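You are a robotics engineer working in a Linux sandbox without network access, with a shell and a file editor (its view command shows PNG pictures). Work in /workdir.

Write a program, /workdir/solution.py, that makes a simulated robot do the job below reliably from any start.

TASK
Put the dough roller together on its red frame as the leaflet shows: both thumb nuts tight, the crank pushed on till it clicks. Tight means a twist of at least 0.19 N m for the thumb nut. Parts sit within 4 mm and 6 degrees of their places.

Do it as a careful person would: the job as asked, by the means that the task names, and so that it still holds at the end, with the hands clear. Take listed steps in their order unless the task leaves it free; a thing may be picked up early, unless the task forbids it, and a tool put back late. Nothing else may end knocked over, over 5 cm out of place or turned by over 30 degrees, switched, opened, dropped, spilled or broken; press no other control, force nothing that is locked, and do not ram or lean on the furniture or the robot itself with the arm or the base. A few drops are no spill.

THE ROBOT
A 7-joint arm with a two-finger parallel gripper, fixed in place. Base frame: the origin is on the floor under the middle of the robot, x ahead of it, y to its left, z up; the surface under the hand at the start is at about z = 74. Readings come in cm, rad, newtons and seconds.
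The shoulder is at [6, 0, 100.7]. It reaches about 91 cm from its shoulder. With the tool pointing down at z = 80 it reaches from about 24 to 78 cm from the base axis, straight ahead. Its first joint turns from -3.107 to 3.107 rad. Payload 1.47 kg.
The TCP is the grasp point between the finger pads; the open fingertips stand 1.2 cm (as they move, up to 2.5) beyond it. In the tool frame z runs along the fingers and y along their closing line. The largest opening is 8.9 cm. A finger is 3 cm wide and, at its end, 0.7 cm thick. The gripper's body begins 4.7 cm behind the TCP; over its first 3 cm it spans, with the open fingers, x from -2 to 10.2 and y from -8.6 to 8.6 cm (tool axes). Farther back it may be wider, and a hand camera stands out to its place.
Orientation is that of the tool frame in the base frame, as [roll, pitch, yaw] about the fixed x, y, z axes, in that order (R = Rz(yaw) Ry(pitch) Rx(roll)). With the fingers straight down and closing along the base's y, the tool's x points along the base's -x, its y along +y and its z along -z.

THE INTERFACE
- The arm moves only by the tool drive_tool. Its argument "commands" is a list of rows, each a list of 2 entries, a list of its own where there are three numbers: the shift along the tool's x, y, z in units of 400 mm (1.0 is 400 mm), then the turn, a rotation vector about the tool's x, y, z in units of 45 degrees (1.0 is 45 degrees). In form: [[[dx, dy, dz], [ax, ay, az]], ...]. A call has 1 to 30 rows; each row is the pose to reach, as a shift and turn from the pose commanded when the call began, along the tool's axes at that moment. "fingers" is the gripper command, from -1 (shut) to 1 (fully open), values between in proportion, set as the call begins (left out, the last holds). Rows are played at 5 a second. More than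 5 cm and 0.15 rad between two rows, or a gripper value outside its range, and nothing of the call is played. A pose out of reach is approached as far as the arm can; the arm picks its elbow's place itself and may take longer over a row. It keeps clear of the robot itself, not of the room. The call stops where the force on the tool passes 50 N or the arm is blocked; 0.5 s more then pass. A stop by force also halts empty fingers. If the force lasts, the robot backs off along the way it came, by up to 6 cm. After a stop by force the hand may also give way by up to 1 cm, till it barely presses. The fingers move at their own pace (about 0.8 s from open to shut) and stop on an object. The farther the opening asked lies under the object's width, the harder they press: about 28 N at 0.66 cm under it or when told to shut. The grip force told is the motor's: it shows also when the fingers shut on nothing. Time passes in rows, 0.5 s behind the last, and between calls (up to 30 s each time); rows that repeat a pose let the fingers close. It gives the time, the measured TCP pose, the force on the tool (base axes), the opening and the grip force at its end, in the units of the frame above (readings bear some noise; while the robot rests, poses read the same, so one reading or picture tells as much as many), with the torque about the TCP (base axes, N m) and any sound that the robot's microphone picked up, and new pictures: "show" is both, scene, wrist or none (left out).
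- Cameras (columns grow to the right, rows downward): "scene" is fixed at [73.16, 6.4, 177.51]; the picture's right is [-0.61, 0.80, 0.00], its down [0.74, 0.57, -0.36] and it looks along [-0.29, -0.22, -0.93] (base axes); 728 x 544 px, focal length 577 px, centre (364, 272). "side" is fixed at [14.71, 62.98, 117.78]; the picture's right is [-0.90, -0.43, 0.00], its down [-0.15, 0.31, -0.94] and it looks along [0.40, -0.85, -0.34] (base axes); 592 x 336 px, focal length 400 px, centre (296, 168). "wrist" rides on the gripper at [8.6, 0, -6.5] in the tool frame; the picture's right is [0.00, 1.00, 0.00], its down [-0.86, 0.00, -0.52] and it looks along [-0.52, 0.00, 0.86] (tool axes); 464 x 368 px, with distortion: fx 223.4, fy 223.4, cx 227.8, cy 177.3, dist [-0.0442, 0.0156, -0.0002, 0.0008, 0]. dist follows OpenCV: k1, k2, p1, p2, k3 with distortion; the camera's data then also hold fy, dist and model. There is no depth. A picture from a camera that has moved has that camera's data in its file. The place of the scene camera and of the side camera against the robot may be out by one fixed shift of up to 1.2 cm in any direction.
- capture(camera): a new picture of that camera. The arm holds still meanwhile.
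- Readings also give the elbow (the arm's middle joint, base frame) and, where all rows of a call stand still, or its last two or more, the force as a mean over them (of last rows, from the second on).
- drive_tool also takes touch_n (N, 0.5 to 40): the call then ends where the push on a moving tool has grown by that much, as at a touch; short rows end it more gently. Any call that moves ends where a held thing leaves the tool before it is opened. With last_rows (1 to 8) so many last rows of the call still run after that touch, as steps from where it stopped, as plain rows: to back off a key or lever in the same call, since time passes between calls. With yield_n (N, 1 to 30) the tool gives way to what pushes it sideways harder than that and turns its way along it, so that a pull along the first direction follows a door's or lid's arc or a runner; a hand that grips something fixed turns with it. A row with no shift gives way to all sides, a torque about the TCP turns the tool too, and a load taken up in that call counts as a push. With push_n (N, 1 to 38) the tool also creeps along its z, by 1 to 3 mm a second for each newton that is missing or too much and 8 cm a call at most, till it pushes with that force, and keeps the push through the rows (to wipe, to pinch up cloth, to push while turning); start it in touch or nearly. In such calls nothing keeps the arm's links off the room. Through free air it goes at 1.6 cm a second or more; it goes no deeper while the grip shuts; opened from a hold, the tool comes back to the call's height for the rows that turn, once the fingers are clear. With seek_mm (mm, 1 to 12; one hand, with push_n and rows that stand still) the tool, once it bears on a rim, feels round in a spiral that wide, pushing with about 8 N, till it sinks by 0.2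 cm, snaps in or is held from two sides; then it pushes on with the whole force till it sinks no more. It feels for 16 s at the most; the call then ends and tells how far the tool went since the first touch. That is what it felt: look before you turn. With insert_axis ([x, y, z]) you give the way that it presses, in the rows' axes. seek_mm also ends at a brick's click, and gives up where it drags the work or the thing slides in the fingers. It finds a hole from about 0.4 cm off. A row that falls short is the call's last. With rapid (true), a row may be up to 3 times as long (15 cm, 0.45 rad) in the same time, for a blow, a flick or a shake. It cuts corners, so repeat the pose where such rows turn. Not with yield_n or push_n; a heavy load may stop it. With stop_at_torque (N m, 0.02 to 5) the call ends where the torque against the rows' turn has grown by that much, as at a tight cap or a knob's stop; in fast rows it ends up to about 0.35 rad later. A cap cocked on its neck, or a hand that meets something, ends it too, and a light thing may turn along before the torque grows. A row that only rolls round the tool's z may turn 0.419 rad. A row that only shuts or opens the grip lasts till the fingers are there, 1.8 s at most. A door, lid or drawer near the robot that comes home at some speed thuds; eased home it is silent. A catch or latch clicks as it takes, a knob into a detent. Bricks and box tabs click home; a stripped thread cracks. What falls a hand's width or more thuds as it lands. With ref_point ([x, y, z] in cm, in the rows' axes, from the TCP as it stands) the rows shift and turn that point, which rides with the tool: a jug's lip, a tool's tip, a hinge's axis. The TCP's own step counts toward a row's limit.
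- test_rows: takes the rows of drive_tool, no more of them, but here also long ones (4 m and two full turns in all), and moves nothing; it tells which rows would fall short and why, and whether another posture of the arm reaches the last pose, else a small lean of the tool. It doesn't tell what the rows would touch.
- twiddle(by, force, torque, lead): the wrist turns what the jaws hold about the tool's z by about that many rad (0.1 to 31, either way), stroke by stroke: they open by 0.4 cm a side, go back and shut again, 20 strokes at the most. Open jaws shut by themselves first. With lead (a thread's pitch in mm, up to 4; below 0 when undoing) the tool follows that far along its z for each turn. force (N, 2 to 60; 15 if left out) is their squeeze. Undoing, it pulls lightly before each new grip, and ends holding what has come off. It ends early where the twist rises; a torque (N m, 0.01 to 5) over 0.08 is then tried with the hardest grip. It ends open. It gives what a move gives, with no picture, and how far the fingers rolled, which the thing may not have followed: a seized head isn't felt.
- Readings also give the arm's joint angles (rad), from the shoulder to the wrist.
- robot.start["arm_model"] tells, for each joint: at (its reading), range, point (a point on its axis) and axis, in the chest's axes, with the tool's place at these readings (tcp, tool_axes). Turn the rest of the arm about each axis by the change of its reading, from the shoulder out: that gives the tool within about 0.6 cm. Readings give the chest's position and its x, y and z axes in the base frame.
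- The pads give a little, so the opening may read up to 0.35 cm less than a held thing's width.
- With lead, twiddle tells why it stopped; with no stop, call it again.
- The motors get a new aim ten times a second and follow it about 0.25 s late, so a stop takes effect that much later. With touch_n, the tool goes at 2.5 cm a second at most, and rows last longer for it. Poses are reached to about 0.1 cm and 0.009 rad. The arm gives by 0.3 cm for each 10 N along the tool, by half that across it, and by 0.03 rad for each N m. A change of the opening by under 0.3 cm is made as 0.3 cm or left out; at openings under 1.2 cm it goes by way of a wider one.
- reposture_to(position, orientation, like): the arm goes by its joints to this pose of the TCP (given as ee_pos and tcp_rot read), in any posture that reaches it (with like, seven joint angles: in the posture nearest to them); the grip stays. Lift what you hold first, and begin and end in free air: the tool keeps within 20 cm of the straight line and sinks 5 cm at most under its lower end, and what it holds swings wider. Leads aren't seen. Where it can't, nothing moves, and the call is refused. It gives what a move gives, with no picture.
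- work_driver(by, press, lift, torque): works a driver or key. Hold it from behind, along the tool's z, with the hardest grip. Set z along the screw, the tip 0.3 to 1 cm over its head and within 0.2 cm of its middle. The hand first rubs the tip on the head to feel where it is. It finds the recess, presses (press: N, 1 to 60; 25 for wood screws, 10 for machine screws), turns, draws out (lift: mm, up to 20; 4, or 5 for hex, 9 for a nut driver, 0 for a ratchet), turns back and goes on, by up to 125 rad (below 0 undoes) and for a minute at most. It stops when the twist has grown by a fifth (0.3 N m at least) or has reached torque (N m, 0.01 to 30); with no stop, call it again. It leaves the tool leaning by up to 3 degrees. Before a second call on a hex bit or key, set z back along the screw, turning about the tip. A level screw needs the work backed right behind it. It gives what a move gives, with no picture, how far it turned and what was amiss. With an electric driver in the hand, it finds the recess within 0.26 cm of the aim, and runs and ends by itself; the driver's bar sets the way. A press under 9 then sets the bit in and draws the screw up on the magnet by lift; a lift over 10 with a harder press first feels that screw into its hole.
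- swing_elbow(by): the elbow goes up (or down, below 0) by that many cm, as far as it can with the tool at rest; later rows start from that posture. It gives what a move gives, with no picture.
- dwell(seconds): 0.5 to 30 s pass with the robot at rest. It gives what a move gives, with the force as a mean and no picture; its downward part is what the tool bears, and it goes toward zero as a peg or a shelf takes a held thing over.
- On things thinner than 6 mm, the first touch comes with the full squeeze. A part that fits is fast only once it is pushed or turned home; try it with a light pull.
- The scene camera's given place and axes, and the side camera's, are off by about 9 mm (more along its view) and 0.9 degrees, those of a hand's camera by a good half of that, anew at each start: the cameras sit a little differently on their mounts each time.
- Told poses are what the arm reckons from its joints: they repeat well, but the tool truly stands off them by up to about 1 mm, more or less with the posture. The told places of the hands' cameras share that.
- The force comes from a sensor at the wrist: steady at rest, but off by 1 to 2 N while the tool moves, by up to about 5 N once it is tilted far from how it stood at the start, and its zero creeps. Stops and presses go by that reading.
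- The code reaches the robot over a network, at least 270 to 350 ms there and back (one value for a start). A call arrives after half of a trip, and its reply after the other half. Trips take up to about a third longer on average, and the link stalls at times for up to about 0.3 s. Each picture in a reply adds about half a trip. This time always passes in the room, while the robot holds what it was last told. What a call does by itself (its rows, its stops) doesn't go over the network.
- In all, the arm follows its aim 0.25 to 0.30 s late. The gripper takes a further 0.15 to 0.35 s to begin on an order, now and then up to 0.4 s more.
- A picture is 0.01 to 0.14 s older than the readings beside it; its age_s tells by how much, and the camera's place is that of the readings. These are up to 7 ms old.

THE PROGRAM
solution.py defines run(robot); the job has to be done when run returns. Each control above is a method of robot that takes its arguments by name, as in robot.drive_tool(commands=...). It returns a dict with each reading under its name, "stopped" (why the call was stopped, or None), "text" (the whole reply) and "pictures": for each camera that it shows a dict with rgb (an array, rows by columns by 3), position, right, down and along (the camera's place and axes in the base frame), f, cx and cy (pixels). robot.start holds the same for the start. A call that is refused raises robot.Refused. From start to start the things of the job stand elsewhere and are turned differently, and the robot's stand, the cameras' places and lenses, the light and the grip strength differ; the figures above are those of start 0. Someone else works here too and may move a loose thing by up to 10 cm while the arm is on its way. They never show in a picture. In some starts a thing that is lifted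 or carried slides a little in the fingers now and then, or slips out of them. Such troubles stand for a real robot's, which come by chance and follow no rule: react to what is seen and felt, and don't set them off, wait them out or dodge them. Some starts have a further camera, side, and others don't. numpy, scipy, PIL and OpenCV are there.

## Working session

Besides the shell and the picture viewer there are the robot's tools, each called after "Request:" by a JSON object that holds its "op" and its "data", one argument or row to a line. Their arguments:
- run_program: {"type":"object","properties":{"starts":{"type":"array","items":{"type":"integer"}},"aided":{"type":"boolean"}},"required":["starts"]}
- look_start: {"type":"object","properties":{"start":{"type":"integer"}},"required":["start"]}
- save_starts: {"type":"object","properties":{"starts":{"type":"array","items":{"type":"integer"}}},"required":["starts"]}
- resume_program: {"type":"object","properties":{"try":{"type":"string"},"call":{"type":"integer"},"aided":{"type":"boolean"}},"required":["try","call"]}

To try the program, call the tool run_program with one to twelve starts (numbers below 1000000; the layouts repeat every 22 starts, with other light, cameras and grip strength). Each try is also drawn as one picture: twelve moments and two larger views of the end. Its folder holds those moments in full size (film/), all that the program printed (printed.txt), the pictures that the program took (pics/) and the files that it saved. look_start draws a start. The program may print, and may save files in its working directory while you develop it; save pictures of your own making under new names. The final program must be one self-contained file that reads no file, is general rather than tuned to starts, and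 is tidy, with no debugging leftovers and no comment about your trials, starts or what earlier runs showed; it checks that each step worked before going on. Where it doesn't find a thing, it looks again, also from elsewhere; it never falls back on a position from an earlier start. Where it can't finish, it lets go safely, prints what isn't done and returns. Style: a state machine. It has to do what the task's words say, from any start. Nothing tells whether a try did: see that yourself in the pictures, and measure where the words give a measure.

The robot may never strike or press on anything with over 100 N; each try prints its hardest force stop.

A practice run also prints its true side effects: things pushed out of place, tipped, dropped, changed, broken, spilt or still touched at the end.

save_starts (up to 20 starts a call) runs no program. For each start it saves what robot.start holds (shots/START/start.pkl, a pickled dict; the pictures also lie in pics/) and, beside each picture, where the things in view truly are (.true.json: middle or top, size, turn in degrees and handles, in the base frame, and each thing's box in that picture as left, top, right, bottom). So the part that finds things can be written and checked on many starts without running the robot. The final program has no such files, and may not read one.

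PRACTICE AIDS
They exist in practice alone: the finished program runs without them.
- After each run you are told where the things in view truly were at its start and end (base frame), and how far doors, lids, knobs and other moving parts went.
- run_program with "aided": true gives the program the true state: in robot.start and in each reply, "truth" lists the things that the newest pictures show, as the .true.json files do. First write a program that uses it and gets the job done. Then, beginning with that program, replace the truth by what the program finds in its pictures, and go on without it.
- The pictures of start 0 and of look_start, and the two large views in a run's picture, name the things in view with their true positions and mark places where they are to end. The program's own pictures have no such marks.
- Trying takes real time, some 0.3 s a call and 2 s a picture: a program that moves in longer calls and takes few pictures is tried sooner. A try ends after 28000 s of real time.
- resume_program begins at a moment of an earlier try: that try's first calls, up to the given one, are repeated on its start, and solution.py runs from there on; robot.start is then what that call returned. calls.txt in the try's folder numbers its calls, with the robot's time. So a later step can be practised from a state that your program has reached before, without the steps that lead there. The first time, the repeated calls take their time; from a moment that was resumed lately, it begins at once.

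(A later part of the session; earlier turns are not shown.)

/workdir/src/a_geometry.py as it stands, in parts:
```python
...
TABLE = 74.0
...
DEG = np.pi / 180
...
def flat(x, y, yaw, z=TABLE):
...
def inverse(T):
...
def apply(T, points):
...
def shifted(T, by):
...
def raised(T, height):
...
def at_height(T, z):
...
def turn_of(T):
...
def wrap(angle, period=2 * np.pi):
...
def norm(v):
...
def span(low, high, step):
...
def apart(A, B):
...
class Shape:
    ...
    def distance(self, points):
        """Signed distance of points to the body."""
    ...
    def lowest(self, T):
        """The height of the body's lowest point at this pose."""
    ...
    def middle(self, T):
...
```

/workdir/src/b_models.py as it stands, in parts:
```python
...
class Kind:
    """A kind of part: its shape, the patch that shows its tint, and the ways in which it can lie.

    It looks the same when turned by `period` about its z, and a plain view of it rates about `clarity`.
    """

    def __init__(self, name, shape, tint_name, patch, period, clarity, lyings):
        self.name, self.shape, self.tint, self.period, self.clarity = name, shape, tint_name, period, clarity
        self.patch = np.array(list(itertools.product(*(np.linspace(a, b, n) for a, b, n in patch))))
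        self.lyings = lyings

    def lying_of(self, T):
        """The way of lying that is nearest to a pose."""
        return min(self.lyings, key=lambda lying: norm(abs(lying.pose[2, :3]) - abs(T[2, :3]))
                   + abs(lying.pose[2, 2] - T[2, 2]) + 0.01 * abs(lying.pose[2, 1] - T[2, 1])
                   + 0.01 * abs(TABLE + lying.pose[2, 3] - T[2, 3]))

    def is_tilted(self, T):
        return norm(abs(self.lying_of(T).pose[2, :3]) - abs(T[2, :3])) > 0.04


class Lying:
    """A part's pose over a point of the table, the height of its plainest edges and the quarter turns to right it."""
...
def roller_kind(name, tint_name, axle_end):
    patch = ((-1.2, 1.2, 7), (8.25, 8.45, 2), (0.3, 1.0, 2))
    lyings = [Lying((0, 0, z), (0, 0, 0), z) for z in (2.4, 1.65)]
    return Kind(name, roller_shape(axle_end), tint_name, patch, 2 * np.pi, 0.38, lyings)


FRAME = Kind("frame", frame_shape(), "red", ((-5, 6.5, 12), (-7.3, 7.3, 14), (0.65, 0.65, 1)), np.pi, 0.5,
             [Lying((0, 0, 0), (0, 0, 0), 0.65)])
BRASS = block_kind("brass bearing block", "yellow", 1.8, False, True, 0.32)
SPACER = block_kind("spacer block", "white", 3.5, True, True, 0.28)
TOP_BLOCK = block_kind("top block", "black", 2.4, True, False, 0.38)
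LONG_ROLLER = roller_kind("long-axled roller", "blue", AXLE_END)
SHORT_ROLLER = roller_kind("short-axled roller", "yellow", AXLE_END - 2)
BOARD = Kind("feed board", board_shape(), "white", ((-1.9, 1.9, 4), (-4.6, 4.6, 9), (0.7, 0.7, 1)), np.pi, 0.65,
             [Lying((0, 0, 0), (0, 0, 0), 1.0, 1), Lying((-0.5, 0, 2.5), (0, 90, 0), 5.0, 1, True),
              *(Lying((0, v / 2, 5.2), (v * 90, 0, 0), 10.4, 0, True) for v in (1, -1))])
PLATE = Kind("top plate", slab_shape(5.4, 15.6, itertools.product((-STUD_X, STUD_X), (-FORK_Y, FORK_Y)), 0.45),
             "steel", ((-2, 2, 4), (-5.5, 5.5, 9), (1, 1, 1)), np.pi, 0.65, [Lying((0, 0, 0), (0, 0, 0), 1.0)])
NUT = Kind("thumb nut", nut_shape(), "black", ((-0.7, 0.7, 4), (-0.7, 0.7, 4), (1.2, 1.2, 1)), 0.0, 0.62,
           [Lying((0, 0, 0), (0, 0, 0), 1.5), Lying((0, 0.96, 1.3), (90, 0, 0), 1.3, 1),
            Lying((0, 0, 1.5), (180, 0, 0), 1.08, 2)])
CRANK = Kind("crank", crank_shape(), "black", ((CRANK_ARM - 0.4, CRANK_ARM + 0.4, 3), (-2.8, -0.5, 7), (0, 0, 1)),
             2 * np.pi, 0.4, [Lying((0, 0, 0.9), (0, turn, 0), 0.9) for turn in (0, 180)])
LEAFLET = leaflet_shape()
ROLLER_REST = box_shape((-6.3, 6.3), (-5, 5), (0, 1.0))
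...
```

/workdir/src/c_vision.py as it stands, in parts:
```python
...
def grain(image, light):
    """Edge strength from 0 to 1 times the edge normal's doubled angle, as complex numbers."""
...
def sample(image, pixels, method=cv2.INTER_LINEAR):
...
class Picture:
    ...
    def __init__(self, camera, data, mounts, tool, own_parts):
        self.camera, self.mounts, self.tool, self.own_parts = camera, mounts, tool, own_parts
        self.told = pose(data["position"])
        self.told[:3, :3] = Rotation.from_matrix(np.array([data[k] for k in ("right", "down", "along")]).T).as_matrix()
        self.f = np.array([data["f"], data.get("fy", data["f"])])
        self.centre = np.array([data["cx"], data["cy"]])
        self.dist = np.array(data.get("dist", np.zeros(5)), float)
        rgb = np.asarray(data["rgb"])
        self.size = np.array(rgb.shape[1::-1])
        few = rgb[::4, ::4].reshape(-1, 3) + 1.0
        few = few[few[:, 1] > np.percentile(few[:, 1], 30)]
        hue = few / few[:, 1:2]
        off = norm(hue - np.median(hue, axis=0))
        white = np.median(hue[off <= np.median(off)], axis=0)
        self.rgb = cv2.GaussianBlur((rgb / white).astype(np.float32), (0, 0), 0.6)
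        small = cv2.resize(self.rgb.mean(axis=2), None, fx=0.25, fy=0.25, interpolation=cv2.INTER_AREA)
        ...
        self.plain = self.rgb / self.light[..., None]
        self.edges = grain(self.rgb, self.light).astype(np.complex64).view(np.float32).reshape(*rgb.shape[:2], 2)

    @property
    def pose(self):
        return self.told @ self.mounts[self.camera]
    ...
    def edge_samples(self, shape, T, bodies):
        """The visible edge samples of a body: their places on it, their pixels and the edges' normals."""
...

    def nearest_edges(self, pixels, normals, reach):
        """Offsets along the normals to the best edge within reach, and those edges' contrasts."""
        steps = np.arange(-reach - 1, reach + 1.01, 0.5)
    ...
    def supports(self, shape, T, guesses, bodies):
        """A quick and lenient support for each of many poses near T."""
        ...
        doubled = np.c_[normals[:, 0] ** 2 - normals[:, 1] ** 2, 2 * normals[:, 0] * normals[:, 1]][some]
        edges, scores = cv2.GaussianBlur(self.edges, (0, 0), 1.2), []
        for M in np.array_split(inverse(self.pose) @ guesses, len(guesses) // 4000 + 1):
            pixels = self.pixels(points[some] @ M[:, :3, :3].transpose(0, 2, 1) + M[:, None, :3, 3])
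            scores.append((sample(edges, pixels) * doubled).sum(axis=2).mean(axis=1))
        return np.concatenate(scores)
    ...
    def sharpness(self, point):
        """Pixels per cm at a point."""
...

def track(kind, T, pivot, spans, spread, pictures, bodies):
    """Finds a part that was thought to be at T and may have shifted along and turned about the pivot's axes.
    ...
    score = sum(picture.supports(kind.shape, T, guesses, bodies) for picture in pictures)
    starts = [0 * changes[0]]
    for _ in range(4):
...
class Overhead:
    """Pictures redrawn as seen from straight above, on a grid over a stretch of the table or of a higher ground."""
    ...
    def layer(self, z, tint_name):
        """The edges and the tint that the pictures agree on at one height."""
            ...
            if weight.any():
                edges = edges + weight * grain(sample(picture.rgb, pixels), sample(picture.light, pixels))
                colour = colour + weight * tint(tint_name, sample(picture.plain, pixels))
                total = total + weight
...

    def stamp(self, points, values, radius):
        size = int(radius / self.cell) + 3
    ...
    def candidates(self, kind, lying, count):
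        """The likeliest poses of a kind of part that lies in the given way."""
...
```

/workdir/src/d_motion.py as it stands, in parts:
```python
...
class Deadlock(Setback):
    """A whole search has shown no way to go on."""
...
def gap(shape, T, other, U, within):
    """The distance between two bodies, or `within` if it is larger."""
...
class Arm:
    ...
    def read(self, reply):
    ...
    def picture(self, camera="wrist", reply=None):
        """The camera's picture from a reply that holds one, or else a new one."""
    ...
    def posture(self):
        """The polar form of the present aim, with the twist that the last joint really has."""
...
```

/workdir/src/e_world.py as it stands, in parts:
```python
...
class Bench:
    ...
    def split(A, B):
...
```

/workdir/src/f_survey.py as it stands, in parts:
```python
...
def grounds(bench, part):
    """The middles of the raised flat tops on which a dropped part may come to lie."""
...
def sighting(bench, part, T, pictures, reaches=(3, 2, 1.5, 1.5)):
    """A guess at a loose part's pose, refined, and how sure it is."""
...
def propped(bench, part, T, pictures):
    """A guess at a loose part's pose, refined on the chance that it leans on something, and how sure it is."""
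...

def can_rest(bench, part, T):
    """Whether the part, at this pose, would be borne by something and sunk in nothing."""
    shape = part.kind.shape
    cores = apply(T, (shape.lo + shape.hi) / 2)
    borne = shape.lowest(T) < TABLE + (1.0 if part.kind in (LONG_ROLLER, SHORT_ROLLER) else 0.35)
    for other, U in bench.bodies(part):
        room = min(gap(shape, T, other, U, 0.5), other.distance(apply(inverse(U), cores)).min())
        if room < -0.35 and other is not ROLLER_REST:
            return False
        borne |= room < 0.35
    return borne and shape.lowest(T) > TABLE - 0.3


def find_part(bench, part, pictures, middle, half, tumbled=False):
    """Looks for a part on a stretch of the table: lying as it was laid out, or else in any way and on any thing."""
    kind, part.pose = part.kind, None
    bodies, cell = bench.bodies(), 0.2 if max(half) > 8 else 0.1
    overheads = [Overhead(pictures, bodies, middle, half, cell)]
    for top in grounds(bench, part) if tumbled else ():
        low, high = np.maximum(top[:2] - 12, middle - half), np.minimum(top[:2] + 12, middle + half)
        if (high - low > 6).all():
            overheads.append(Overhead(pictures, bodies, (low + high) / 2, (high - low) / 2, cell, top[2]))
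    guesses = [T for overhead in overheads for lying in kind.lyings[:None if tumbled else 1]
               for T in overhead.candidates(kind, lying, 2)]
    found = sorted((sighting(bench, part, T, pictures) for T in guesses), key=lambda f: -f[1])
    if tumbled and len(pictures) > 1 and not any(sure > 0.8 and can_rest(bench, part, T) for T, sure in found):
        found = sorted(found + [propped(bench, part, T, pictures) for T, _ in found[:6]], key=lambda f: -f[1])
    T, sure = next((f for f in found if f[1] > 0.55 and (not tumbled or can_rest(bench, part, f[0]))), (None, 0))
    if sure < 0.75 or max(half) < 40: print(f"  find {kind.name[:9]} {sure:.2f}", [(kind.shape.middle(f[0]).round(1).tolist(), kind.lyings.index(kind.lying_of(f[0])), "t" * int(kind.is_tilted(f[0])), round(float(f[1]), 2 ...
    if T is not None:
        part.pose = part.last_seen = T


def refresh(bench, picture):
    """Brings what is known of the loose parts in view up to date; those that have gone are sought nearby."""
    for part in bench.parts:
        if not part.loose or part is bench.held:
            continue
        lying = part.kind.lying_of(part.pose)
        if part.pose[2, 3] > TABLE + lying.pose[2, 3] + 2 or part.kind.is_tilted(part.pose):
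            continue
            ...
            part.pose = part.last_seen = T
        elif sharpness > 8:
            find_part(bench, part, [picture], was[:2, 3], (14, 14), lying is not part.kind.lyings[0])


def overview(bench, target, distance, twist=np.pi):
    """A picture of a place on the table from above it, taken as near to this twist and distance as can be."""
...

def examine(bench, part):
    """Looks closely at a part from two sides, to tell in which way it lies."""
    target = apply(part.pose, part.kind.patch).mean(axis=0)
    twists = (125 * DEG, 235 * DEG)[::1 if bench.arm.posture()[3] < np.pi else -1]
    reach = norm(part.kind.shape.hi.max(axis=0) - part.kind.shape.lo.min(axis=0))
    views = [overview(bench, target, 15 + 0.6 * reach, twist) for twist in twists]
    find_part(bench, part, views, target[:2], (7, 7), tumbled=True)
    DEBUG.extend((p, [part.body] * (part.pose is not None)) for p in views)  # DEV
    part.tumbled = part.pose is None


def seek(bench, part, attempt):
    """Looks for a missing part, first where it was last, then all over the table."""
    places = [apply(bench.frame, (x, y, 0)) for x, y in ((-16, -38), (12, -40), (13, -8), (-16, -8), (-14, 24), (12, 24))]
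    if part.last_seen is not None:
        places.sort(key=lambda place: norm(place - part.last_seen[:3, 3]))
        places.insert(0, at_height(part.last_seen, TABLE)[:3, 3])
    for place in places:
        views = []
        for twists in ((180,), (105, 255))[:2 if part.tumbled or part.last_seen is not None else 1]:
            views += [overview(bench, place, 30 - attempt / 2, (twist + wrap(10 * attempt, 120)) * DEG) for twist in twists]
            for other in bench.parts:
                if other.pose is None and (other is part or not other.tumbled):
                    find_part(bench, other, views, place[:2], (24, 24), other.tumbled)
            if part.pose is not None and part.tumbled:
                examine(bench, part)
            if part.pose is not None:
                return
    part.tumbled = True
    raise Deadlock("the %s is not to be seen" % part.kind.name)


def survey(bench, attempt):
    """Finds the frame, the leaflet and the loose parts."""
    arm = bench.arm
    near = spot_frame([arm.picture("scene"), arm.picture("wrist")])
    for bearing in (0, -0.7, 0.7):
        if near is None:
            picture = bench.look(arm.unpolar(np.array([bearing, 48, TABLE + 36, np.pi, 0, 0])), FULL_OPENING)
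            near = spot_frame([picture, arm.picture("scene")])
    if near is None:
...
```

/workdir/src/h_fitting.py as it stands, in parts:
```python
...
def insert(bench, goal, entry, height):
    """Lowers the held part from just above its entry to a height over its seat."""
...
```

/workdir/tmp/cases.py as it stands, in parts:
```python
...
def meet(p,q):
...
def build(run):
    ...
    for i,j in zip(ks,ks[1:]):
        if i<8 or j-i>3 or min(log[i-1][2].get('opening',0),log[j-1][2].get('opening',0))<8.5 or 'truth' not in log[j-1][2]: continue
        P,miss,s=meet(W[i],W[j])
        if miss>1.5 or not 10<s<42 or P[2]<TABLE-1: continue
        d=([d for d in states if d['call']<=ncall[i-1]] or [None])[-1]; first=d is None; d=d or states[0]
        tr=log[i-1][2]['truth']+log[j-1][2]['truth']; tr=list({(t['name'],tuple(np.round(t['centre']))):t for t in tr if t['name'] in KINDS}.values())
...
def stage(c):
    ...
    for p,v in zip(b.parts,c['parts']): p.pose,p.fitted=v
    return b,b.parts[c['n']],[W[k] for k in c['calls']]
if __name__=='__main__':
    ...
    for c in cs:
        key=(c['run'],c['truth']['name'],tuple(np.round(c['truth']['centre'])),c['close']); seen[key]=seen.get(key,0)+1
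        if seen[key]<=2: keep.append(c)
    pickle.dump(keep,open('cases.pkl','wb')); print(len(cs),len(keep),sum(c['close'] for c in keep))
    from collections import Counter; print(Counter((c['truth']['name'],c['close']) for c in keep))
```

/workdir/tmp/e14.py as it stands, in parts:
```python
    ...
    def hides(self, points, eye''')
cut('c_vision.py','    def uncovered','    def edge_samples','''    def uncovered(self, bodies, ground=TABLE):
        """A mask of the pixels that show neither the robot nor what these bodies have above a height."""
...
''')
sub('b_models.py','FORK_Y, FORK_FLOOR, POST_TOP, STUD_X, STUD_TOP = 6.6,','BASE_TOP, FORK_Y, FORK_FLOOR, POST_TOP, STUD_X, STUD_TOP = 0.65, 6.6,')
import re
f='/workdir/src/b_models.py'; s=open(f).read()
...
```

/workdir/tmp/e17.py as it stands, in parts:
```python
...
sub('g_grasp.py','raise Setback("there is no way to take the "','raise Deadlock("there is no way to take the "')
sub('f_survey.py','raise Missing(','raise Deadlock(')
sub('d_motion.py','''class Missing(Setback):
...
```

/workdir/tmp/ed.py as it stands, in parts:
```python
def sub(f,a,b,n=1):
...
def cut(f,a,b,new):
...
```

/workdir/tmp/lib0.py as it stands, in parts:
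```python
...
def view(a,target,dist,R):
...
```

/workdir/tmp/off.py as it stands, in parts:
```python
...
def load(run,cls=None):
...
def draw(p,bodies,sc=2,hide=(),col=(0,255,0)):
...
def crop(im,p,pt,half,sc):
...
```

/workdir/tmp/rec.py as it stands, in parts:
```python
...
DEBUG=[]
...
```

```bash
cd /workdir/tmp; cat ed.py; cp -r ../src src_1450; cat > t43.py <<'E'
from cases import *
cs=pickle.load(open('cases.pkl','rb')); sel=sys.argv[1]; ims=[]; bad=0; T0=time.time()
import io,contextlib
for n,c in enumerate(cs):
    t=c['truth']
    if sel not in ('all','close','wide') and str(n) not in sel.split(',') and sel not in t['name']: continue
    if sel=='close' and not c['close'] or sel=='wide' and c['close']: continue
    b,part,views=stage(c); t0=time.time(); f=io.StringIO()
    with contextlib.redirect_stdout(f): find_part(b,part,views,c['P'][:2],(7,7) if c['close'] else (24,24),True)
    T=part.pose; err=99 if T is None else norm(part.kind.shape.middle(T)-t['centre'])
    up={NUT:2,BRASS:2,SPACER:2,TOP_BLOCK:2,BOARD:2,PLATE:2}.get(part.kind)
    tilt=None if T is None or up is None else np.arccos(np.clip(T[2,2],-1,1))/DEG
    ok=err<0.6 and (tilt is None or abs(tilt-t['tilt'])<12 or part.kind in (SPACER,BOARD,PLATE) and abs(180-tilt-t['tilt'])<12); bad+=not ok
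    if not ok or len(sys.argv)>2: print(n,'ok ' if ok else 'BAD',c['run'][4:],c['calls'],'C' if c['close'] else 'W',t['centre'],t['tilt'],f'err {err:.1f} {time.time()-t0:.0f}s',f.getvalue().strip()[5:130],flush=True)
    if len(sys.argv)>2:
        for p in views: im=cv2.resize(crop(draw(p,[part.body]*(T is not None),4),p,t['centre'],max(t['size'])*.5*p.sharpness(t['centre'])+18,4),(300,300)); cv2.putText(im,str(n),(5,20),0,.7,(0,255,255),2); ims.append(im)
print('bad',bad,round(time.time()-T0))
if ims:
    while len(ims)%6: ims.append(0*ims[0])
    cv2.imwrite('m.jpg',np.vstack([np.hstack(ims[k:k+6]) for k in range(0,len(ims),6)]))
E
export OMP_NUM_THREADS=1 OPENBLAS_NUM_THREADS=1; (timeout 500 python3 t43.py close > c1.txt 2>&1 &  timeout 500 python3 t43.py wide > c2.txt 2>&1; wait); cat c1.txt c2.txt
```

```text
def sub(f,a,b,n=1):
    f='/workdir/src/'+f if '/' not in f else f
    s=open(f).read(); assert a in s,(f,a); open(f,'w').write(s.replace(a,b,n))
def cut(f,a,b,new):
    f='/workdir/src/'+f if '/' not in f else f
    s=open(f).read(); i=s.index(a); j=s.index(b,i+1) if b else len(s); open(f,'w').write(s[:i]+new+s[j:])
33 BAD start55 (549, 550) C [78.4, -32.9, 76.4] 84 err 99.0 3s crank 0.00 [([79.7, -34.5, 74.9], 0, '', 0.48), ([79.6, -34.1, 75.7], 0, 't', 0.4)]
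35 BAD start55 (578, 579) C [78.4, -32.9, 76.4] 84 err 99.0 3s crank 0.00 [([80.0, -34.8, 74.9], 0, '', 0.46), ([79.7, -34.2, 76.1], 0, 't', 0.43)]
51 BAD start56 (367, 368) C [58.1, -16.4, 76.3] 7 err 99.0 2s thumb nut 0.00 [([58.3, -15.9, 75.7], 0, '', 0.3), ([57.8, -17.1, 75.1], 0, 't', 0.26)]
61 BAD start57 (105, 106) C [50.2, 8.8, 80.9] 53 err 99.0 7s long-axle 0.00 [([52.6, 9.1, 75.6], 1, '', 0.19), ([52.7, 9.1, 76.4], 0, '', 0.17)]
69 BAD start57 (287, 288) C [55.7, -20.1, 75.2] 90 err 99.0 1s thumb nut 0.00 [([55.6, -19.7, 74.9], 0, 't', 0.46), ([55.6, -19.9, 74.8], 0, '', 0.42)]
73 BAD start57 (391, 392) C [68.7, 43.1, 75.2] 90 err 99.0 1s thumb nut 0.00 [([69.0, 43.0, 74.8], 0, '', 0.44), ([69.0, 43.1, 74.9], 0, 't', 0.35)]
75 BAD start57 (395, 396) C [68.7, 43.1, 75.2] 90 err 99.0 1s thumb nut 0.00 [([69.1, 43.0, 74.8], 0, '', 0.39), ([69.1, 43.1, 74.8], 0, 't', 0.38)]
bad 7 145
32 BAD start55 (539, 540) W [78.4, -32.9, 76.4] 84 err 1.7 8s crank 1.05 [([79.3, -32.7, 74.9], 1, '', 1.05), ([58.1, -8.8, 83.4], 1, '', 0.65)]
34 BAD start55 (575, 576) W [78.4, -32.9, 76.4] 84 err 1.7 9s crank 0.88 [([79.2, -32.8, 74.9], 1, '', 0.88), ([80.0, -34.9, 74.9], 0, '', 0.67)]
49 BAD start56 (343, 344) W [58.1, -16.4, 76.3] 7 err 99.0 3s thumb nut 0.00 [([53.0, -9.0, 88.8], 0, 't', 0.56), ([65.4, -2.1, 74.8], 0, '', 0.22)]
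50 BAD start56 (344, 345) W [58.1, -16.4, 76.3] 7 err 99.0 3s thumb nut 0.00 [([59.7, -19.3, 74.8], 0, '', 0.21), ([59.7, -19.3, 74.8], 2, '', 0.16)]
59 BAD start57 (92, 93) W [50.2, 8.8, 80.9] 53 err 99.0 11s long-axle 0.00 [([48.3, 23.8, 76.4], 0, '', 0.34), ([48.4, 23.9, 76.4], 0, '', 0.33)]
60 BAD start57 (93, 94) W [50.2, 8.8, 80.9] 53 err 99.0 12s long-axle 0.00 [([50.0, 6.8, 75.6], 1, '', 0.37), ([50.1, 6.9, 76.4], 0, '', 0.33)]
71 BAD start57 (289, 290) W [55.7, -20.1, 75.2] 90 err 99.0 3s thumb nut 0.00 [([55.7, -19.5, 74.8], 0, 't', 0.46), ([55.7, -19.7, 74.8], 0, '', 0.46)]
74 BAD start57 (393, 394) W [68.7, 43.1, 75.2] 90 err 0.5 3s thumb nut 0.57 [([68.9, 43.1, 74.8], 0, '', 0.57), ([69.1, 43.2, 75.1], 0, 't', 0.56)]
bad 8 133
```

```bash
cd /workdir/tmp; python3 - <<'E'
s=open('cases.py').read()
s=s.replace("""        if i<8 or j-i>3 or min(log[i-1][2].get('opening',0),log[j-1][2].get('opening',0))<8.5 or 'truth' not in log[j-1][2]: continue
        P,miss,s=meet(W[i],W[j])
        if miss>1.5 or not 10<s<42 or P[2]<TABLE-1: continue
""","""        op=[log[k-1][2].get('opening',0)>8.5 for k in (i,j)]
        if i<8 or not op[1] or 'truth' not in log[j-1][2]: continue
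        if op[0]:
            P,miss,s=meet(W[i],W[j])
            if j-i>3 or miss>1.5 or not 10<s<42 or P[2]<TABLE-1: continue
        else:
            i=j; T=W[j].pose; s=(TABLE-T[2,3])/T[2,2]; P=T[:3,3]+s*T[:3,2]
            if abs(s-29.5)>1.5: continue
""").replace("[W[k] for k in c['calls']]","[W[k] for k in sorted(set(c['calls']))]").replace("c['close']); seen","c['close'],len(set(c['calls']))); seen")
open('cases.py','w').write(s)
from ed import *
sub('c_vision.py',"""        self.edges = grain(self.rgb, self.light).astype(np.complex64).view(np.float32).reshape(*rgb.shape[:2], 2)
""","""        self.edges = grain(self.rgb, self.light).astype(np.complex64).view(np.float32).reshape(*rgb.shape[:2], 2)
        self.soft_edges = cv2.GaussianBlur(self.edges, (0, 0), 1.2)
        self.unclaimed = np.ones(rgb.shape[:2], np.float32)
""")
sub('c_vision.py',"""    def nearest_edges(self""","""    def without(self, bodies):
        \"\"\"A copy of the picture in which the edges that belong to these bodies count for nothing.\"\"\"
        other, mask = copy.copy(self), self.unclaimed.copy()
        for shape, T in bodies:
            columns, rows = self.edge_samples(shape, T, [])[1].round().astype(int).T
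            mask[rows, columns] = 0
        other.unclaimed = cv2.erode(mask, cv2.getStructuringElement(cv2.MORPH_ELLIPSE, (7, 7)))
        other.edges, other.soft_edges = (edges * other.unclaimed[..., None] for edges in (self.edges, self.soft_edges))
        return other

    def nearest_edges(self""")
sub('c_vision.py',"""        edges, scores = cv2.GaussianBlur(self.edges, (0, 0), 1.2), []
""","""        scores = []
""")
sub('c_vision.py',"sample(edges, pixels) * doubled).sum(axis=2)","sample(self.soft_edges, pixels) * doubled).sum(axis=2)")
sub('c_vision.py',"""                edges = edges + weight * grain(sample(picture.rgb, pixels), sample(picture.light, pixels))
""","""                edges = edges + weight * sample(picture.unclaimed, pixels) \\
                    * grain(sample(picture.rgb, pixels), sample(picture.light, pixels))
""")
cut('c_vision.py',"def track(","    starts = [0",'''def changes_over(spans):
    """All changes of a pose that combine these values for the three shifts and the three turns, also as matrices."""
    changes = np.array(list(itertools.product(*spans)), float)
    moves = np.tile(np.eye(4), (len(changes), 1, 1))
    moves[:, :3, :3], moves[:, :3, 3] = Rotation.from_rotvec(changes[:, 3:]).as_matrix(), changes[:, :3]
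    return changes, moves


def track(kind, T, pivot, spans, spread, pictures, bodies):
    """Finds a part that was thought to be at T and may have shifted along and turned about the pivot's axes."""
    changes, moves = changes_over(spans)
    guesses = pivot @ moves @ inverse(pivot) @ T
    score = sum(picture.supports(kind.shape, T, guesses, bodies) for picture in pictures)
''')
sub('b_models.py',"""        self.lyings = lyings
""","""        self.anchor = np.r_[self.patch.mean(axis=0)[:2], shape.middle(np.eye(4))[2]]
        self.lyings = lyings
""")
cut('f_survey.py',"def can_rest(","def refresh(",'''def can_rest(bench, part, T):
    """Whether the part, at this pose, would be borne by something and sunk in nothing."""
    shape = part.kind.shape
    cores = apply(T, (shape.lo + shape.hi) / 2)
    borne = shape.lowest(T) < TABLE + (1.0 if part.kind in (LONG_ROLLER, SHORT_ROLLER) else 0.35)
    for other, U in bench.bodies(part):
        room = min(gap(shape, T, other, U, 0.5), other.distance(apply(inverse(U), cores)).min())
        if room < -0.35 and other is not ROLLER_REST:
            return False
        borne |= room < 0.35
    return borne and shape.lowest(T) > TABLE - 0.3


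def turned_over(kind, T, attitudes, pictures, bodies):
    """The likeliest poses of a part that is about where T has it, and on the same ground, but in another attitude."""
    near, wobble = span(-1.2, 1.2, 0.2), span(-5, 5, 5) * DEG
    moves = changes_over((near, near, (0,), (0,), (0,), wobble))[1]
    pivot, found = pose(apply(T, kind.anchor)), []
    for attitude, yaw in itertools.product(attitudes, span(0, 345, 15) * DEG):
        U = pivot @ flat(0, 0, yaw, 0) @ attitude @ pose(-kind.anchor)
        U = raised(U, kind.shape.lowest(T) - kind.shape.lowest(U))
        guesses = pivot @ moves @ inverse(pivot) @ U
        score = sum(picture.supports(kind.shape, U, guesses, bodies) for picture in pictures)
        found.append((score.max(), guesses[score.argmax()]))
    return [U for _, U in sorted(found, key=lambda f: -f[0])[:6]]


def find_part(bench, part, pictures, middle, half, tumbled=False):
    """Looks for a part on a stretch of the table: lying as it was laid out, or else in any way and on any thing."""
    kind, part.pose = part.kind, None
    bodies, cell = bench.bodies(), 0.2 if max(half) > 8 else 0.1
    pictures = [picture.without(bodies) for picture in pictures] if tumbled else pictures
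    overheads = [Overhead(pictures, bodies, middle, half, cell)]
    for top in grounds(bench, part) if tumbled else ():
        low, high = np.maximum(top[:2] - 12, middle - half), np.minimum(top[:2] + 12, middle + half)
        if (high - low > 6).all():
            overheads.append(Overhead(pictures, bodies, (low + high) / 2, (high - low) / 2, cell, top[2]))

    def ranked(sightings, others=()):
        judged = [(T, sure * (0.7 if tumbled and sure > 0.2 and not can_rest(bench, part, T) else 1)) for T, sure in sightings]
        return sorted([*others, *judged], key=lambda f: -f[1])

    found = ranked(sighting(bench, part, T, pictures) for overhead in overheads
                   for lying in kind.lyings[:None if tumbled else 1] for T in overhead.candidates(kind, lying, 2))
    if tumbled and found:
        attitudes = [pose(turn=turn_of(lying.pose)) for lying in kind.lyings]
        found = ranked((sighting(bench, part, T, pictures) for T in turned_over(kind, found[0][0], attitudes, pictures, bodies)), found)
    if tumbled and len(pictures) > 1 and found and found[0][1] < 0.8:
        found = ranked((propped(bench, part, T, pictures) for T, _ in found[:6]), found)
    if not found or found[0][1] < 0.75 or max(half) < 40: print(f"  find {kind.name[:9]}", [(kind.shape.middle(f[0]).round(1).tolist(), kind.lyings.index(kind.lying_of(f[0])), "t" * int(kind.is_tilted(f[0])), round(float(f[1]), 2)) for f in found[:1] + [f for f in found if apart(f[0], found[0][0]) > 0.5][:1]])  # DEV
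    if found and found[0][1] > 0.55:
        part.pose = part.last_seen = found[0][0]


''')
E
export OMP_NUM_THREADS=1 OPENBLAS_NUM_THREADS=1; python3 cases.py | head -1; (timeout 550 python3 t43.py close > c1.txt 2>&1 &  timeout 550 python3 t43.py wide > c2.txt 2>&1; wait); cat c1.txt c2.txt
```

```text
229 124 54
58 BAD start55 (549, 550) C [78.4, -32.9, 76.4] 84 err 1.7 5s crank [([79.3, -33.0, 74.9], 1, '', 0.74), ([79.2, -32.9, 75.5], 1, 't', 0.64)]
60 BAD start55 (578, 579) C [78.4, -32.9, 76.4] 84 err 1.8 5s crank [([79.3, -33.1, 74.9], 1, '', 0.61), ([79.2, -32.9, 75.5], 1, 't', 0.56)]
88 BAD start56 (367, 368) C [58.1, -16.4, 76.3] 7 err 99.0 2s thumb nut [([57.7, -17.2, 74.8], 0, '', 0.19), ([58.3, -15.2, 74.8], 0, '', 0.18)]
89 BAD start56 (368, 369) C [58.1, -16.4, 76.3] 7 err 99.0 3s thumb nut [([59.6, -19.6, 74.8], 0, '', 0.22), ([58.1, -13.9, 75.3], 1, '', 0.21)]
103 BAD start57 (105, 106) C [50.2, 8.8, 80.9] 53 err 99.0 10s long-axle [([48.5, 6.3, 75.6], 1, '', 0.22), ([47.1, 23.5, 75.6], 1, '', 0.19)]
120 BAD start57 (391, 392) C [68.7, 43.1, 75.2] 90 err 99.0 3s thumb nut [([69.0, 43.0, 74.8], 0, '', 0.44), ([69.0, 43.0, 74.8], 2, '', 0.3)]
bad 6 243
9 BAD start54 (94, 94) W [53.8, -32.4, 74.9] 0 err 1.0 3s brass bea [([54.3, -32.9, 75.6], 2, '', 0.99), ([53.8, -32.5, 74.9], 0, '', 0.82)]
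11 BAD start54 (108, 108) W [48.7, -32.4, 79.2] 90 err 3.2 6s feed boar [([46.0, -30.8, 79.2], 2, '', 0.68), ([46.0, -29.0, 76.5], 1, '', 0.57)]
30 BAD start55 (120, 120) W [46.3, -32.6, 75.7] 0 err 17.5 5s spacer bl [([62.4, -25.9, 75.6], 2, '', 0.97), ([62.4, -25.6, 75.6], 2, '', 0.94)]
33 BAD start55 (209, 209) W [36.8, 4.0, 75.6] 90 err 24.4 5s spacer bl [([61.0, 1.2, 75.0], 1, '', 0.58), ([61.3, 1.7, 75.6], 2, '', 0.57)]
42 BAD start55 (313, 313) W [51.2, -29.8, 79.2] 90 err 99.0 6s feed boar [([48.2, -25.3, 76.5], 1, '', 0.49), ([48.2, -25.3, 79.2], 2, '', 0.45)]
43 BAD start55 (322, 322) W [36.8, 4.0, 75.6] 90 err 24.0 5s spacer bl [([60.8, 3.1, 76.8], 0, '', 0.86), ([60.9, 4.0, 76.0], 1, '', 0.86)]
46 BAD start55 (336, 336) W [51.2, -29.9, 79.2] 90 err 2.8 7s feed boar [([48.6, -29.0, 79.2], 3, '', 0.58), ([49.7, -30.0, 79.2], 3, '', 0.48)]
57 BAD start55 (539, 540) W [78.4, -32.9, 76.4] 84 err 1.7 10s crank [([79.3, -32.7, 74.9], 1, '', 0.99), ([80.0, -34.4, 74.9], 0, '', 0.48)]
59 BAD start55 (575, 576) W [78.4, -32.9, 76.4] 84 err 1.7 9s crank [([79.3, -32.8, 74.9], 1, '', 0.94), ([79.5, -33.4, 74.9], 1, '', 0.69)]
71 BAD start56 (210, 210) W [53.6, -22.4, 79.2] 90 err 3.8 7s feed boar [([50.9, -22.2, 76.5], 1, '', 0.73), ([51.1, -23.0, 79.2], 2, '', 0.72)]
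74 BAD start56 (260, 260) W [64.7, -23.4, 75.4] 16 err 99.0 6s feed boar [([64.7, -23.3, 74.5], 0, '', 0.25), ([64.6, -23.8, 76.5], 1, '', 0.23)]
83 BAD start56 (326, 326) W [58.1, -16.4, 76.3] 7 err 9.2 2s thumb nut [([64.8, -10.3, 74.8], 0, '', 0.94), ([64.7, -10.2, 74.8], 2, '', 0.59)]
85 BAD start56 (343, 343) W [58.1, -16.4, 76.3] 7 err 99.0 2s thumb nut [([65.7, -8.1, 74.8], 0, '', 0.35), ([66.1, -8.0, 75.4], 0, '', 0.23)]
86 BAD start56 (343, 344) W [58.1, -16.4, 76.3] 7 err 99.0 4s thumb nut [([66.0, -2.3, 76.0], 1, '', 0.19), ([65.4, -2.1, 74.8], 0, '', 0.19)]
87 BAD start56 (344, 345) W [58.1, -16.4, 76.3] 7 err 99.0 4s thumb nut [([59.7, -19.3, 74.8], 0, '', 0.18), ([59.7, -19.3, 74.8], 2, '', 0.16)]
92 BAD start56 (408, 408) W [64.2, -13.2, 74.9] 90 err 8.9 8s crank [([65.7, -4.4, 75.6], 1, '', 0.58), ([64.2, -13.4, 74.9], 1, '', 0.57)]
97 BAD start57 (45, 45) W [58.0, 18.9, 75.0] 90 err 0.8 5s brass bea [([58.4, 19.6, 75.0], 1, '', 0.7), ([57.9, 19.0, 75.0], 1, '', 0.68)]
100 BAD start57 (92, 92) W [50.2, 8.8, 80.9] 53 err 99.0 11s long-axle [([48.4, 23.9, 76.4], 0, '', 0.41), ([48.8, 23.5, 77.2], 0, '', 0.4)]
101 BAD start57 (92, 93) W [50.2, 8.8, 80.9] 53 err 99.0 13s long-axle [([48.3, 23.5, 76.4], 0, '', 0.2), ([46.1, 6.2, 76.4], 0, '', 0.09)]
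102 BAD start57 (93, 94) W [50.2, 8.8, 80.9] 53 err 99.0 13s long-axle [([50.0, 6.8, 75.6], 1, '', 0.2), ([49.5, 8.0, 75.6], 1, '', 0.19)]
104 BAD start57 (147, 147) W [50.2, 8.8, 80.9] 53 err 99.0 7s long-axle []
105 BAD start57 (147, 147) W [68.9, 15.0, 79.2] 90 err 99.0 5s feed boar [([64.9, 14.9, 76.5], 1, '', 0.52), ([65.0, 14.8, 79.2], 2, '', 0.51)]
111 BAD start57 (208, 208) W [69.0, 15.0, 79.2] 90 err 2.7 8s feed boar [([67.3, 12.9, 79.2], 2, '', 0.56), ([68.6, 13.2, 79.2], 2, '', 0.51)]
121 BAD start57 (393, 394) W [68.7, 43.1, 75.2] 90 err 0.5 4s thumb nut [([68.9, 43.1, 74.8], 0, '', 0.57), ([69.1, 43.2, 75.1], 0, 't', 0.56)]
bad 24 411
```

```bash
cd /workdir/tmp; python3 - <<'E'
from ed import *
cut('f_survey.py',"def turned_over(","def refresh(",'''def turned_over(kind, T, attitudes, scatter, pictures, bodies):
    """The likeliest poses of a part that is about where T has it, and on the same ground, but in another attitude."""
    near, wobble = np.linspace(-scatter, scatter, 13), span(-5, 5, 5) * DEG
    moves = changes_over((near, near, (0,), (0,), (0,), wobble))[1]
    pivot, found = pose(apply(T, kind.anchor)), []
    for attitude, yaw in itertools.product(attitudes, span(0, 345, 15) * DEG):
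        U = pivot @ flat(0, 0, yaw, 0) @ attitude @ pose(-kind.anchor)
        U = raised(U, kind.shape.lowest(T) - kind.shape.lowest(U))
        guesses = pivot @ moves @ inverse(pivot) @ U
        score = sum(picture.supports(kind.shape, U, guesses, bodies) for picture in pictures)
        found.append((score.max(), guesses[score.argmax()]))
    return [U for _, U in sorted(found, key=lambda f: -f[0])[:6]]


def ranked(bench, part, sightings, others=()):
    """Sightings of a dropped part, the surest first; a pose in which it could not rest counts for less."""
    judged = [(T, sure * (0.7 if sure > 0.2 and not can_rest(bench, part, T) else 1)) for T, sure in sightings]
    return sorted([*others, *judged], key=lambda f: -f[1])


def find_part(bench, part, pictures, middle, half):
    """Looks on a stretch of the table for a part that lies as it was laid out."""
    part.pose = None
    guesses = Overhead(pictures, bench.bodies(), middle, half, 0.2).candidates(part.kind, part.kind.lyings[0], 2)
    T, sure = max((sighting(bench, part, T, pictures) for T in guesses), key=lambda f: f[1], default=(None, 0))
    if sure < 0.75 or max(half) < 40: print(f"  find {part.kind.name[:9]} {sure:.2f}", T is not None and T[:3, 3].round(1))  # DEV
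    if sure > 0.55:
        part.pose = part.last_seen = T


def leads(bench, part, pictures, middle, half):
    """Sightings of a dropped part round a place, lying in any way and on any thing."""
    kind, bodies, cell = part.kind, bench.bodies(), 0.2 if half > 8 else 0.1
    overheads = [Overhead(pictures, bodies, middle, (half, half), cell)]
    for top in grounds(bench, part):
        low, high = np.maximum(top[:2] - 12, middle - half), np.minimum(top[:2] + 12, middle + half)
        if (high - low > 6).all():
            overheads.append(Overhead(pictures, bodies, (low + high) / 2, (high - low) / 2, cell, top[2]))
    guesses = [T for overhead in overheads for lying in kind.lyings
               for T in overhead.candidates(kind, lying, 3 if half > 15 and overhead.ground == TABLE else 2)]
    found = ranked(bench, part, (sighting(bench, part, T, pictures) for T in guesses))
    if kind in (LONG_ROLLER, SHORT_ROLLER, CRANK):
        spot, strength = overheads[0].blob(kind.tint)
        T = flat(*spot, 0) @ kind.lyings[-1].pose
        found.append((shifted(T, (T[:3, 3] - apply(T, kind.anchor)) * (1, 1, 0)), 0.5 * strength))
    return sorted(found, key=lambda f: -f[1])


def make_out(bench, part, pictures, middle):
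    """Tells from close pictures how a dropped part lies: flat in some way, a little tilted, or leaning steeply."""
    kind, part.pose = part.kind, None
    bodies = bench.bodies()
    pictures = [picture.without(bodies) for picture in pictures]
    found = leads(bench, part, pictures, middle, 5 + 0.5 * kind.size)
    if not found:
        return
    seed = found[0][0]
    guesses = turned_over(kind, seed, [pose(turn=turn_of(lying.pose)) for lying in kind.lyings], 1.2, pictures, bodies)
    found = ranked(bench, part, (sighting(bench, part, T, pictures) for T in guesses), found)
    if found[0][1] < 0.8:
        found = ranked(bench, part, (propped(bench, part, T, pictures) for T, _ in found[:6]), found)
    if found[0][1] < 0.8 and kind.slants:
        guesses = turned_over(kind, seed, kind.slants, 2.4, pictures, bodies)
        found = ranked(bench, part, (propped(bench, part, T, pictures) for T in guesses), found)
    print(f"  make {kind.name[:9]}", brief(kind, found, 0.5))  # DEV
    if found[0][1] > 0.55:
        part.pose = part.last_seen = found[0][0]


def brief(kind, found, far):  # DEV
    some = []  # DEV
    for f in found:  # DEV
        some += [f] * all(apart(f[0], g[0]) > far for g in some)  # DEV
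    return " ".join(f"{kind.shape.middle(T).round(1)}L{kind.lyings.index(kind.lying_of(T))}{'t' * int(kind.is_tilted(T))}={sure:.2f}" for T, sure in some[:3])  # DEV


''')
sub('f_survey.py',"""        elif sharpness > 8:
            find_part(bench, part, [picture], was[:2, 3], (14, 14), lying is not part.kind.lyings[0])
""","""        elif sharpness > 8 and lying is part.kind.lyings[0]:
            find_part(bench, part, [picture], was[:2, 3], (14, 14))
        elif sharpness > 8:
            part.tumbled = True
""")
cut('f_survey.py',"def examine(","def survey(",'''def examine(bench, part):
    """Looks closely at a part from two sides, to tell in which way it lies."""
    target = part.kind.shape.middle(part.pose)
    twists = (125 * DEG, 235 * DEG)[::1 if bench.arm.posture()[3] < np.pi else -1]
    views = [overview(bench, target, 15 + 0.6 * part.kind.size, twist) for twist in twists]
    make_out(bench, part, views, target[:2])
    DEBUG.extend((p, [part.body] * (part.pose is not None)) for p in views)  # DEV
    part.tumbled = part.pose is None


def follow_leads(bench, part, views, place, ruled_out):
    """Takes a close look at the likeliest places that these views show for a dropped part."""
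    bodies, looks = bench.bodies(), 0
    found = leads(bench, part, [view.without(bodies) for view in views], place[:2], 24)
    print(f"  leads {part.kind.name[:9]}", brief(part.kind, found, 3))  # DEV
    for T, sure in found:
        spot = apply(T, part.kind.anchor)[:2]
        if sure > (0.5 if len(views) == 1 else 0.3) and looks < 2 and all(norm(spot - other) > 3 for other in ruled_out):
            part.pose, looks = T, looks + 1
            examine(bench, part)
            if part.pose is not None:
                return
            ruled_out.append(spot)


def seek(bench, part, attempt):
    """Looks for a missing part, first where it was last, then all over the table."""
    places = [apply(bench.frame, (x, y, 0)) for x, y in ((-16, -38), (12, -40), (13, -8), (-16, -8), (-14, 24), (12, 24))]
    if part.last_seen is not None:
        places.sort(key=lambda place: norm(place - part.last_seen[:3, 3]))
        places.insert(0, at_height(part.last_seen, TABLE)[:3, 3])
    ruled_out = []
    for place in places:
        views = []
        for twists in ((180,), (105, 255))[:2 if part.tumbled or part.last_seen is not None else 1]:
            views += [overview(bench, place, 30 - attempt / 2, (twist + wrap(10 * attempt, 120)) * DEG) for twist in twists]
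            for other in bench.parts:
                if other.pose is None and not other.tumbled:
                    find_part(bench, other, views, place[:2], (24, 24))
            if part.tumbled:
                follow_leads(bench, part, views, place, ruled_out)
            if part.pose is not None:
                return
    part.tumbled = True
    raise Deadlock("the %s is not to be seen" % part.kind.name)


''')
sub('c_vision.py',"""    def stamp(self""","""    def blob(self, tint_name):
        \"\"\"The place where the pictures agree best on a tint, at whatever height, and how well.\"\"\"
        window = (round(1.5 / self.cell),) * 2
        colour = np.max([cv2.blur(self.layer(self.ground + z, tint_name)[1].astype(np.float32), window)
                         for z in span(1, 16, 2.5)], axis=0)
        return self.grid[np.unravel_index(colour.argmax(), colour.shape)], colour.max()

    def stamp(self""")
sub('b_models.py',"""    It looks the same when turned by `period` about its z, and a plain view of it rates about `clarity`.
""","""    It looks the same when turned by `period` about its z, and a plain view of it rates about `clarity`.
    `slants` are the turns by which it may lean steeply on something.
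""")
sub('b_models.py',"period, clarity, lyings):","period, clarity, lyings, slants=()):")
sub('b_models.py',"        self.lyings = lyings\n","""        self.size = norm(shape.hi.max(axis=0) - shape.lo.min(axis=0))
        self.lyings, self.slants = lyings, [pose(turn=turn * DEG) for turn in slants]
""")
sub('b_models.py',"2 * np.pi, 0.38, lyings)","2 * np.pi, 0.38, lyings, np.outer(span(-75, 75, 10), X))")
sub('b_models.py',"FRAME = Kind(","SLAB_SLANTS = np.vstack([np.outer(span(22, 70, 12), axis) for axis in (X, Y)])\nFRAME = Kind(")
sub('b_models.py',"for v in (1, -1))])\nPLATE","for v in (1, -1))], SLAB_SLANTS)\nPLATE")
sub('b_models.py',"np.pi, 0.65, [Lying((0, 0, 0), (0, 0, 0), 1.0)])","np.pi, 0.65, [Lying((0, 0, 0), (0, 0, 0), 1.0)],\n             SLAB_SLANTS)")
sub('b_models.py',"for turn in (0, 180)])","for turn in (0, 180)],\n             np.outer(span(20, 340, 20), Y))")
s=open('t43.py').read()
s=s.replace("with contextlib.redirect_stdout(f): find_part(b,part,views,c['P'][:2],(7,7) if c['close'] else (24,24),True)\n","""with contextlib.redirect_stdout(f):
        if c['close']: make_out(b,part,views,c['P'][:2])
        else:
            part.pose=None; bodies=b.bodies(); found=leads(b,part,[v.without(bodies) for v in views],c['P'][:2],24); some=[]
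            for T,sure in found:
                if sure>(0.5 if len(views)==1 else 0.3) and all(norm((apply(T,part.kind.anchor)-apply(U,part.kind.anchor))[:2])>3 for U in some): some.append(T)
            hit=[k for k,T in enumerate(some[:2]) if norm((part.kind.shape.middle(T)-t['centre'])[:2])<3+.3*part.kind.size]
            print('     ',part.kind.name[:9],hit,brief(part.kind,found,3))
    if not c['close']:
        if hit[:1]!=[0]: bad+=not hit; print(n,'2nd' if hit else 'BAD',c['run'][4:],c['calls'],t['centre'],t['tilt'],f'{time.time()-t0:.0f}s',f.getvalue().strip()[:130],flush=True)
        continue
    SURE.append((part.kind.name[:5],float(re.findall(r'=([-\\d.]+)',f.getvalue()+'=0')[0])))
""").replace("import io,","SURE=[]\nimport io,").replace("print('bad',bad","print(' '.join(f'{a}{b}' for a,b in sorted(SURE)))\nprint('bad',bad")
open('t43.py','w').write(s)
E
export OMP_NUM_THREADS=1 OPENBLAS_NUM_THREADS=1; (timeout 560 python3 t43.py close > c1.txt 2>&1 &  timeout 560 python3 t43.py wide > c2.txt 2>&1; wait); cat c1.txt c2.txt
```

```text
88 BAD start56 (367, 368) C [58.1, -16.4, 76.3] 7 err 99.0 3s thumb nut [ 57.7 -17.2  74.8]L0=0.19 [ 58.3 -15.2  74.8]L0=0.18 [ 58.4 -17.8  75.3]L1=0.17
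89 BAD start56 (368, 369) C [58.1, -16.4, 76.3] 7 err 99.0 3s thumb nut [ 59.6 -19.6  74.8]L0=0.22 [ 59.6 -19.4  74.8]L2=0.20 [ 58.4 -15.4  74.8]L0=0.17
120 BAD start57 (391, 392) C [68.7, 43.1, 75.2] 90 err 99.0 3s thumb nut [69.  43.  74.8]L0=0.44 [69.  43.2 74.8]L2=0.31 [69.7 42.1 74.8]L2=0.19
brass1.14 brass1.16 brass1.25 brass1.32 brass1.34 brass1.36 brass1.38 brass1.44 brass1.48 brass1.54 brass1.55 crank0.84 crank0.89 crank1.04 feed 0.67 feed 0.72 feed 0.75 feed 0.75 feed 0.76 feed 0.76 feed 0.78 feed 0.78 feed 0.83 feed 0.87 feed 0.9 feed 0.93 feed 0.95 feed 1.09 long-0.77 space1.1 thumb0.19 thumb0.22 thumb0.44 thumb0.72 thumb0.77 thumb0.79 thumb0.79 thumb0.8 thumb0.8 thumb0.82 thumb0.82 thumb0.84 thumb0.93 thumb0.98 thumb0.98 thumb1.14 thumb1.16 top b1.13 top b1.17 top b1.23 top b1.37 top p0.74 top p0.8 top p1.11
bad 3 305
14 BAD start54 (169, 169) [58.5, -22.9, 76.5] 90 5s feed boar [] [ 58.  -23.6  76.5]L1=0.32 [ 60.2 -25.8  79.2]L3=0.23 [ 56.2 -26.7  76.5]L1=0.21
30 2nd start55 (120, 120) [46.3, -32.6, 75.7] 0 4s spacer bl [1] [ 62.4 -25.9  75.6]L2=0.97 [ 62.5 -24.5  75. ]L1=0.91 [ 46.5 -32.6  75.8]L0=0.74
33 BAD start55 (209, 209) [36.8, 4.0, 75.6] 90 5s spacer bl [] [71.8 -9.3 75. ]L1=0.65 [62.3  0.4 75.6]L2=0.56 [53.9  1.  75.6]L2=0.53
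42 BAD start55 (313, 313) [51.2, -29.8, 79.2] 90 6s feed boar [] [ 48.  -24.2  76.5]L1=0.37 [ 45.6 -20.8  75.2]L0=0.18 [ 44.8 -16.2  74.5]L0=0.16
43 BAD start55 (322, 322) [36.8, 4.0, 75.6] 90 5s spacer bl [] [60.9  4.  76. ]L1=0.86 [28.  -9.2 75. ]L1=0.75 [34.2 -7.8 75. ]L1=0.74
46 BAD start55 (336, 336) [51.2, -29.9, 79.2] 90 6s feed boar [] [ 48.7 -30.2  76.5]L1=0.42 [ 48.8 -31.6  79.2]L3=0.41 [ 47.4 -26.8  79.2]L3=0.32
74 BAD start56 (260, 260) [64.7, -23.4, 75.4] 16 5s feed boar [] [ 64.9 -23.3  74.5]L0=0.25 [ 53.5 -27.2  74.5]L0=0.22 [ 57.2 -24.5  76.5]L1=0.21
75 BAD start56 (260, 261) [64.7, -23.4, 75.4] 16 6s feed boar [] [ 64.9 -23.2  74.5]L0=0.22 [ 65.9 -26.3  74.5]L0=0.18 [ 55.8 -23.2  74.5]L0=0.16
76 BAD start56 (261, 262) [64.7, -23.4, 75.4] 16 6s feed boar [] [ 64.9 -23.7  74.5]L0=0.27 [ 67.8 -19.9  79.2]L2=0.19 [ 63.3 -19.7  76.5]L1=0.13
83 BAD start56 (326, 326) [58.1, -16.4, 76.3] 7 2s thumb nut [] [ 64.8 -10.3  74.8]L0=0.94 [65.3 -2.4 74.8]L0=0.35 [67.9 -8.4 83.1]L0=0.20
85 BAD start56 (343, 343) [58.1, -16.4, 76.3] 7 2s thumb nut [] [65.7 -8.  74.8]L0=0.34 [65.5 -1.5 74.8]L2=0.21 [70.5 -6.2 83.1]L0=0.19
86 BAD start56 (343, 344) [58.1, -16.4, 76.3] 7 2s thumb nut [] [66.  -2.3 76. ]L1=0.19 [65.4 -8.  74.8]L2=0.18 [70.5 -6.2 83.1]L0=0.17
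87 BAD start56 (344, 345) [58.1, -16.4, 76.3] 7 2s thumb nut [] [ 59.7 -19.3  74.8]L0=0.18 [ 64.5 -20.   74.8]L0=0.09 [67.1  0.3 83.1]L0=0.08
92 2nd start56 (408, 408) [64.2, -13.2, 74.9] 90 8s crank [1] [65.5 -4.  74.9]L1=0.60 [ 64.2 -13.4  74.9]L1=0.57 [62.4 -7.7 74.9]L1=0.51
100 BAD start57 (92, 92) [50.2, 8.8, 80.9] 53 11s long-axle [] [48.4 23.9 76.4]L0=0.41 [46.1  7.  75.6]L1=0.38
104 BAD start57 (147, 147) [50.2, 8.8, 80.9] 53 10s long-axle [] [42.7 -1.5 75.6]L1=0.00
111 BAD start57 (208, 208) [69.0, 15.0, 79.2] 90 7s feed boar [] [68.3 12.1 79.2]L2=0.49 [63.3 13.6 74.5]L0=0.31 [63.4 35.9 77.5]L1=0.27

bad 15 344
```

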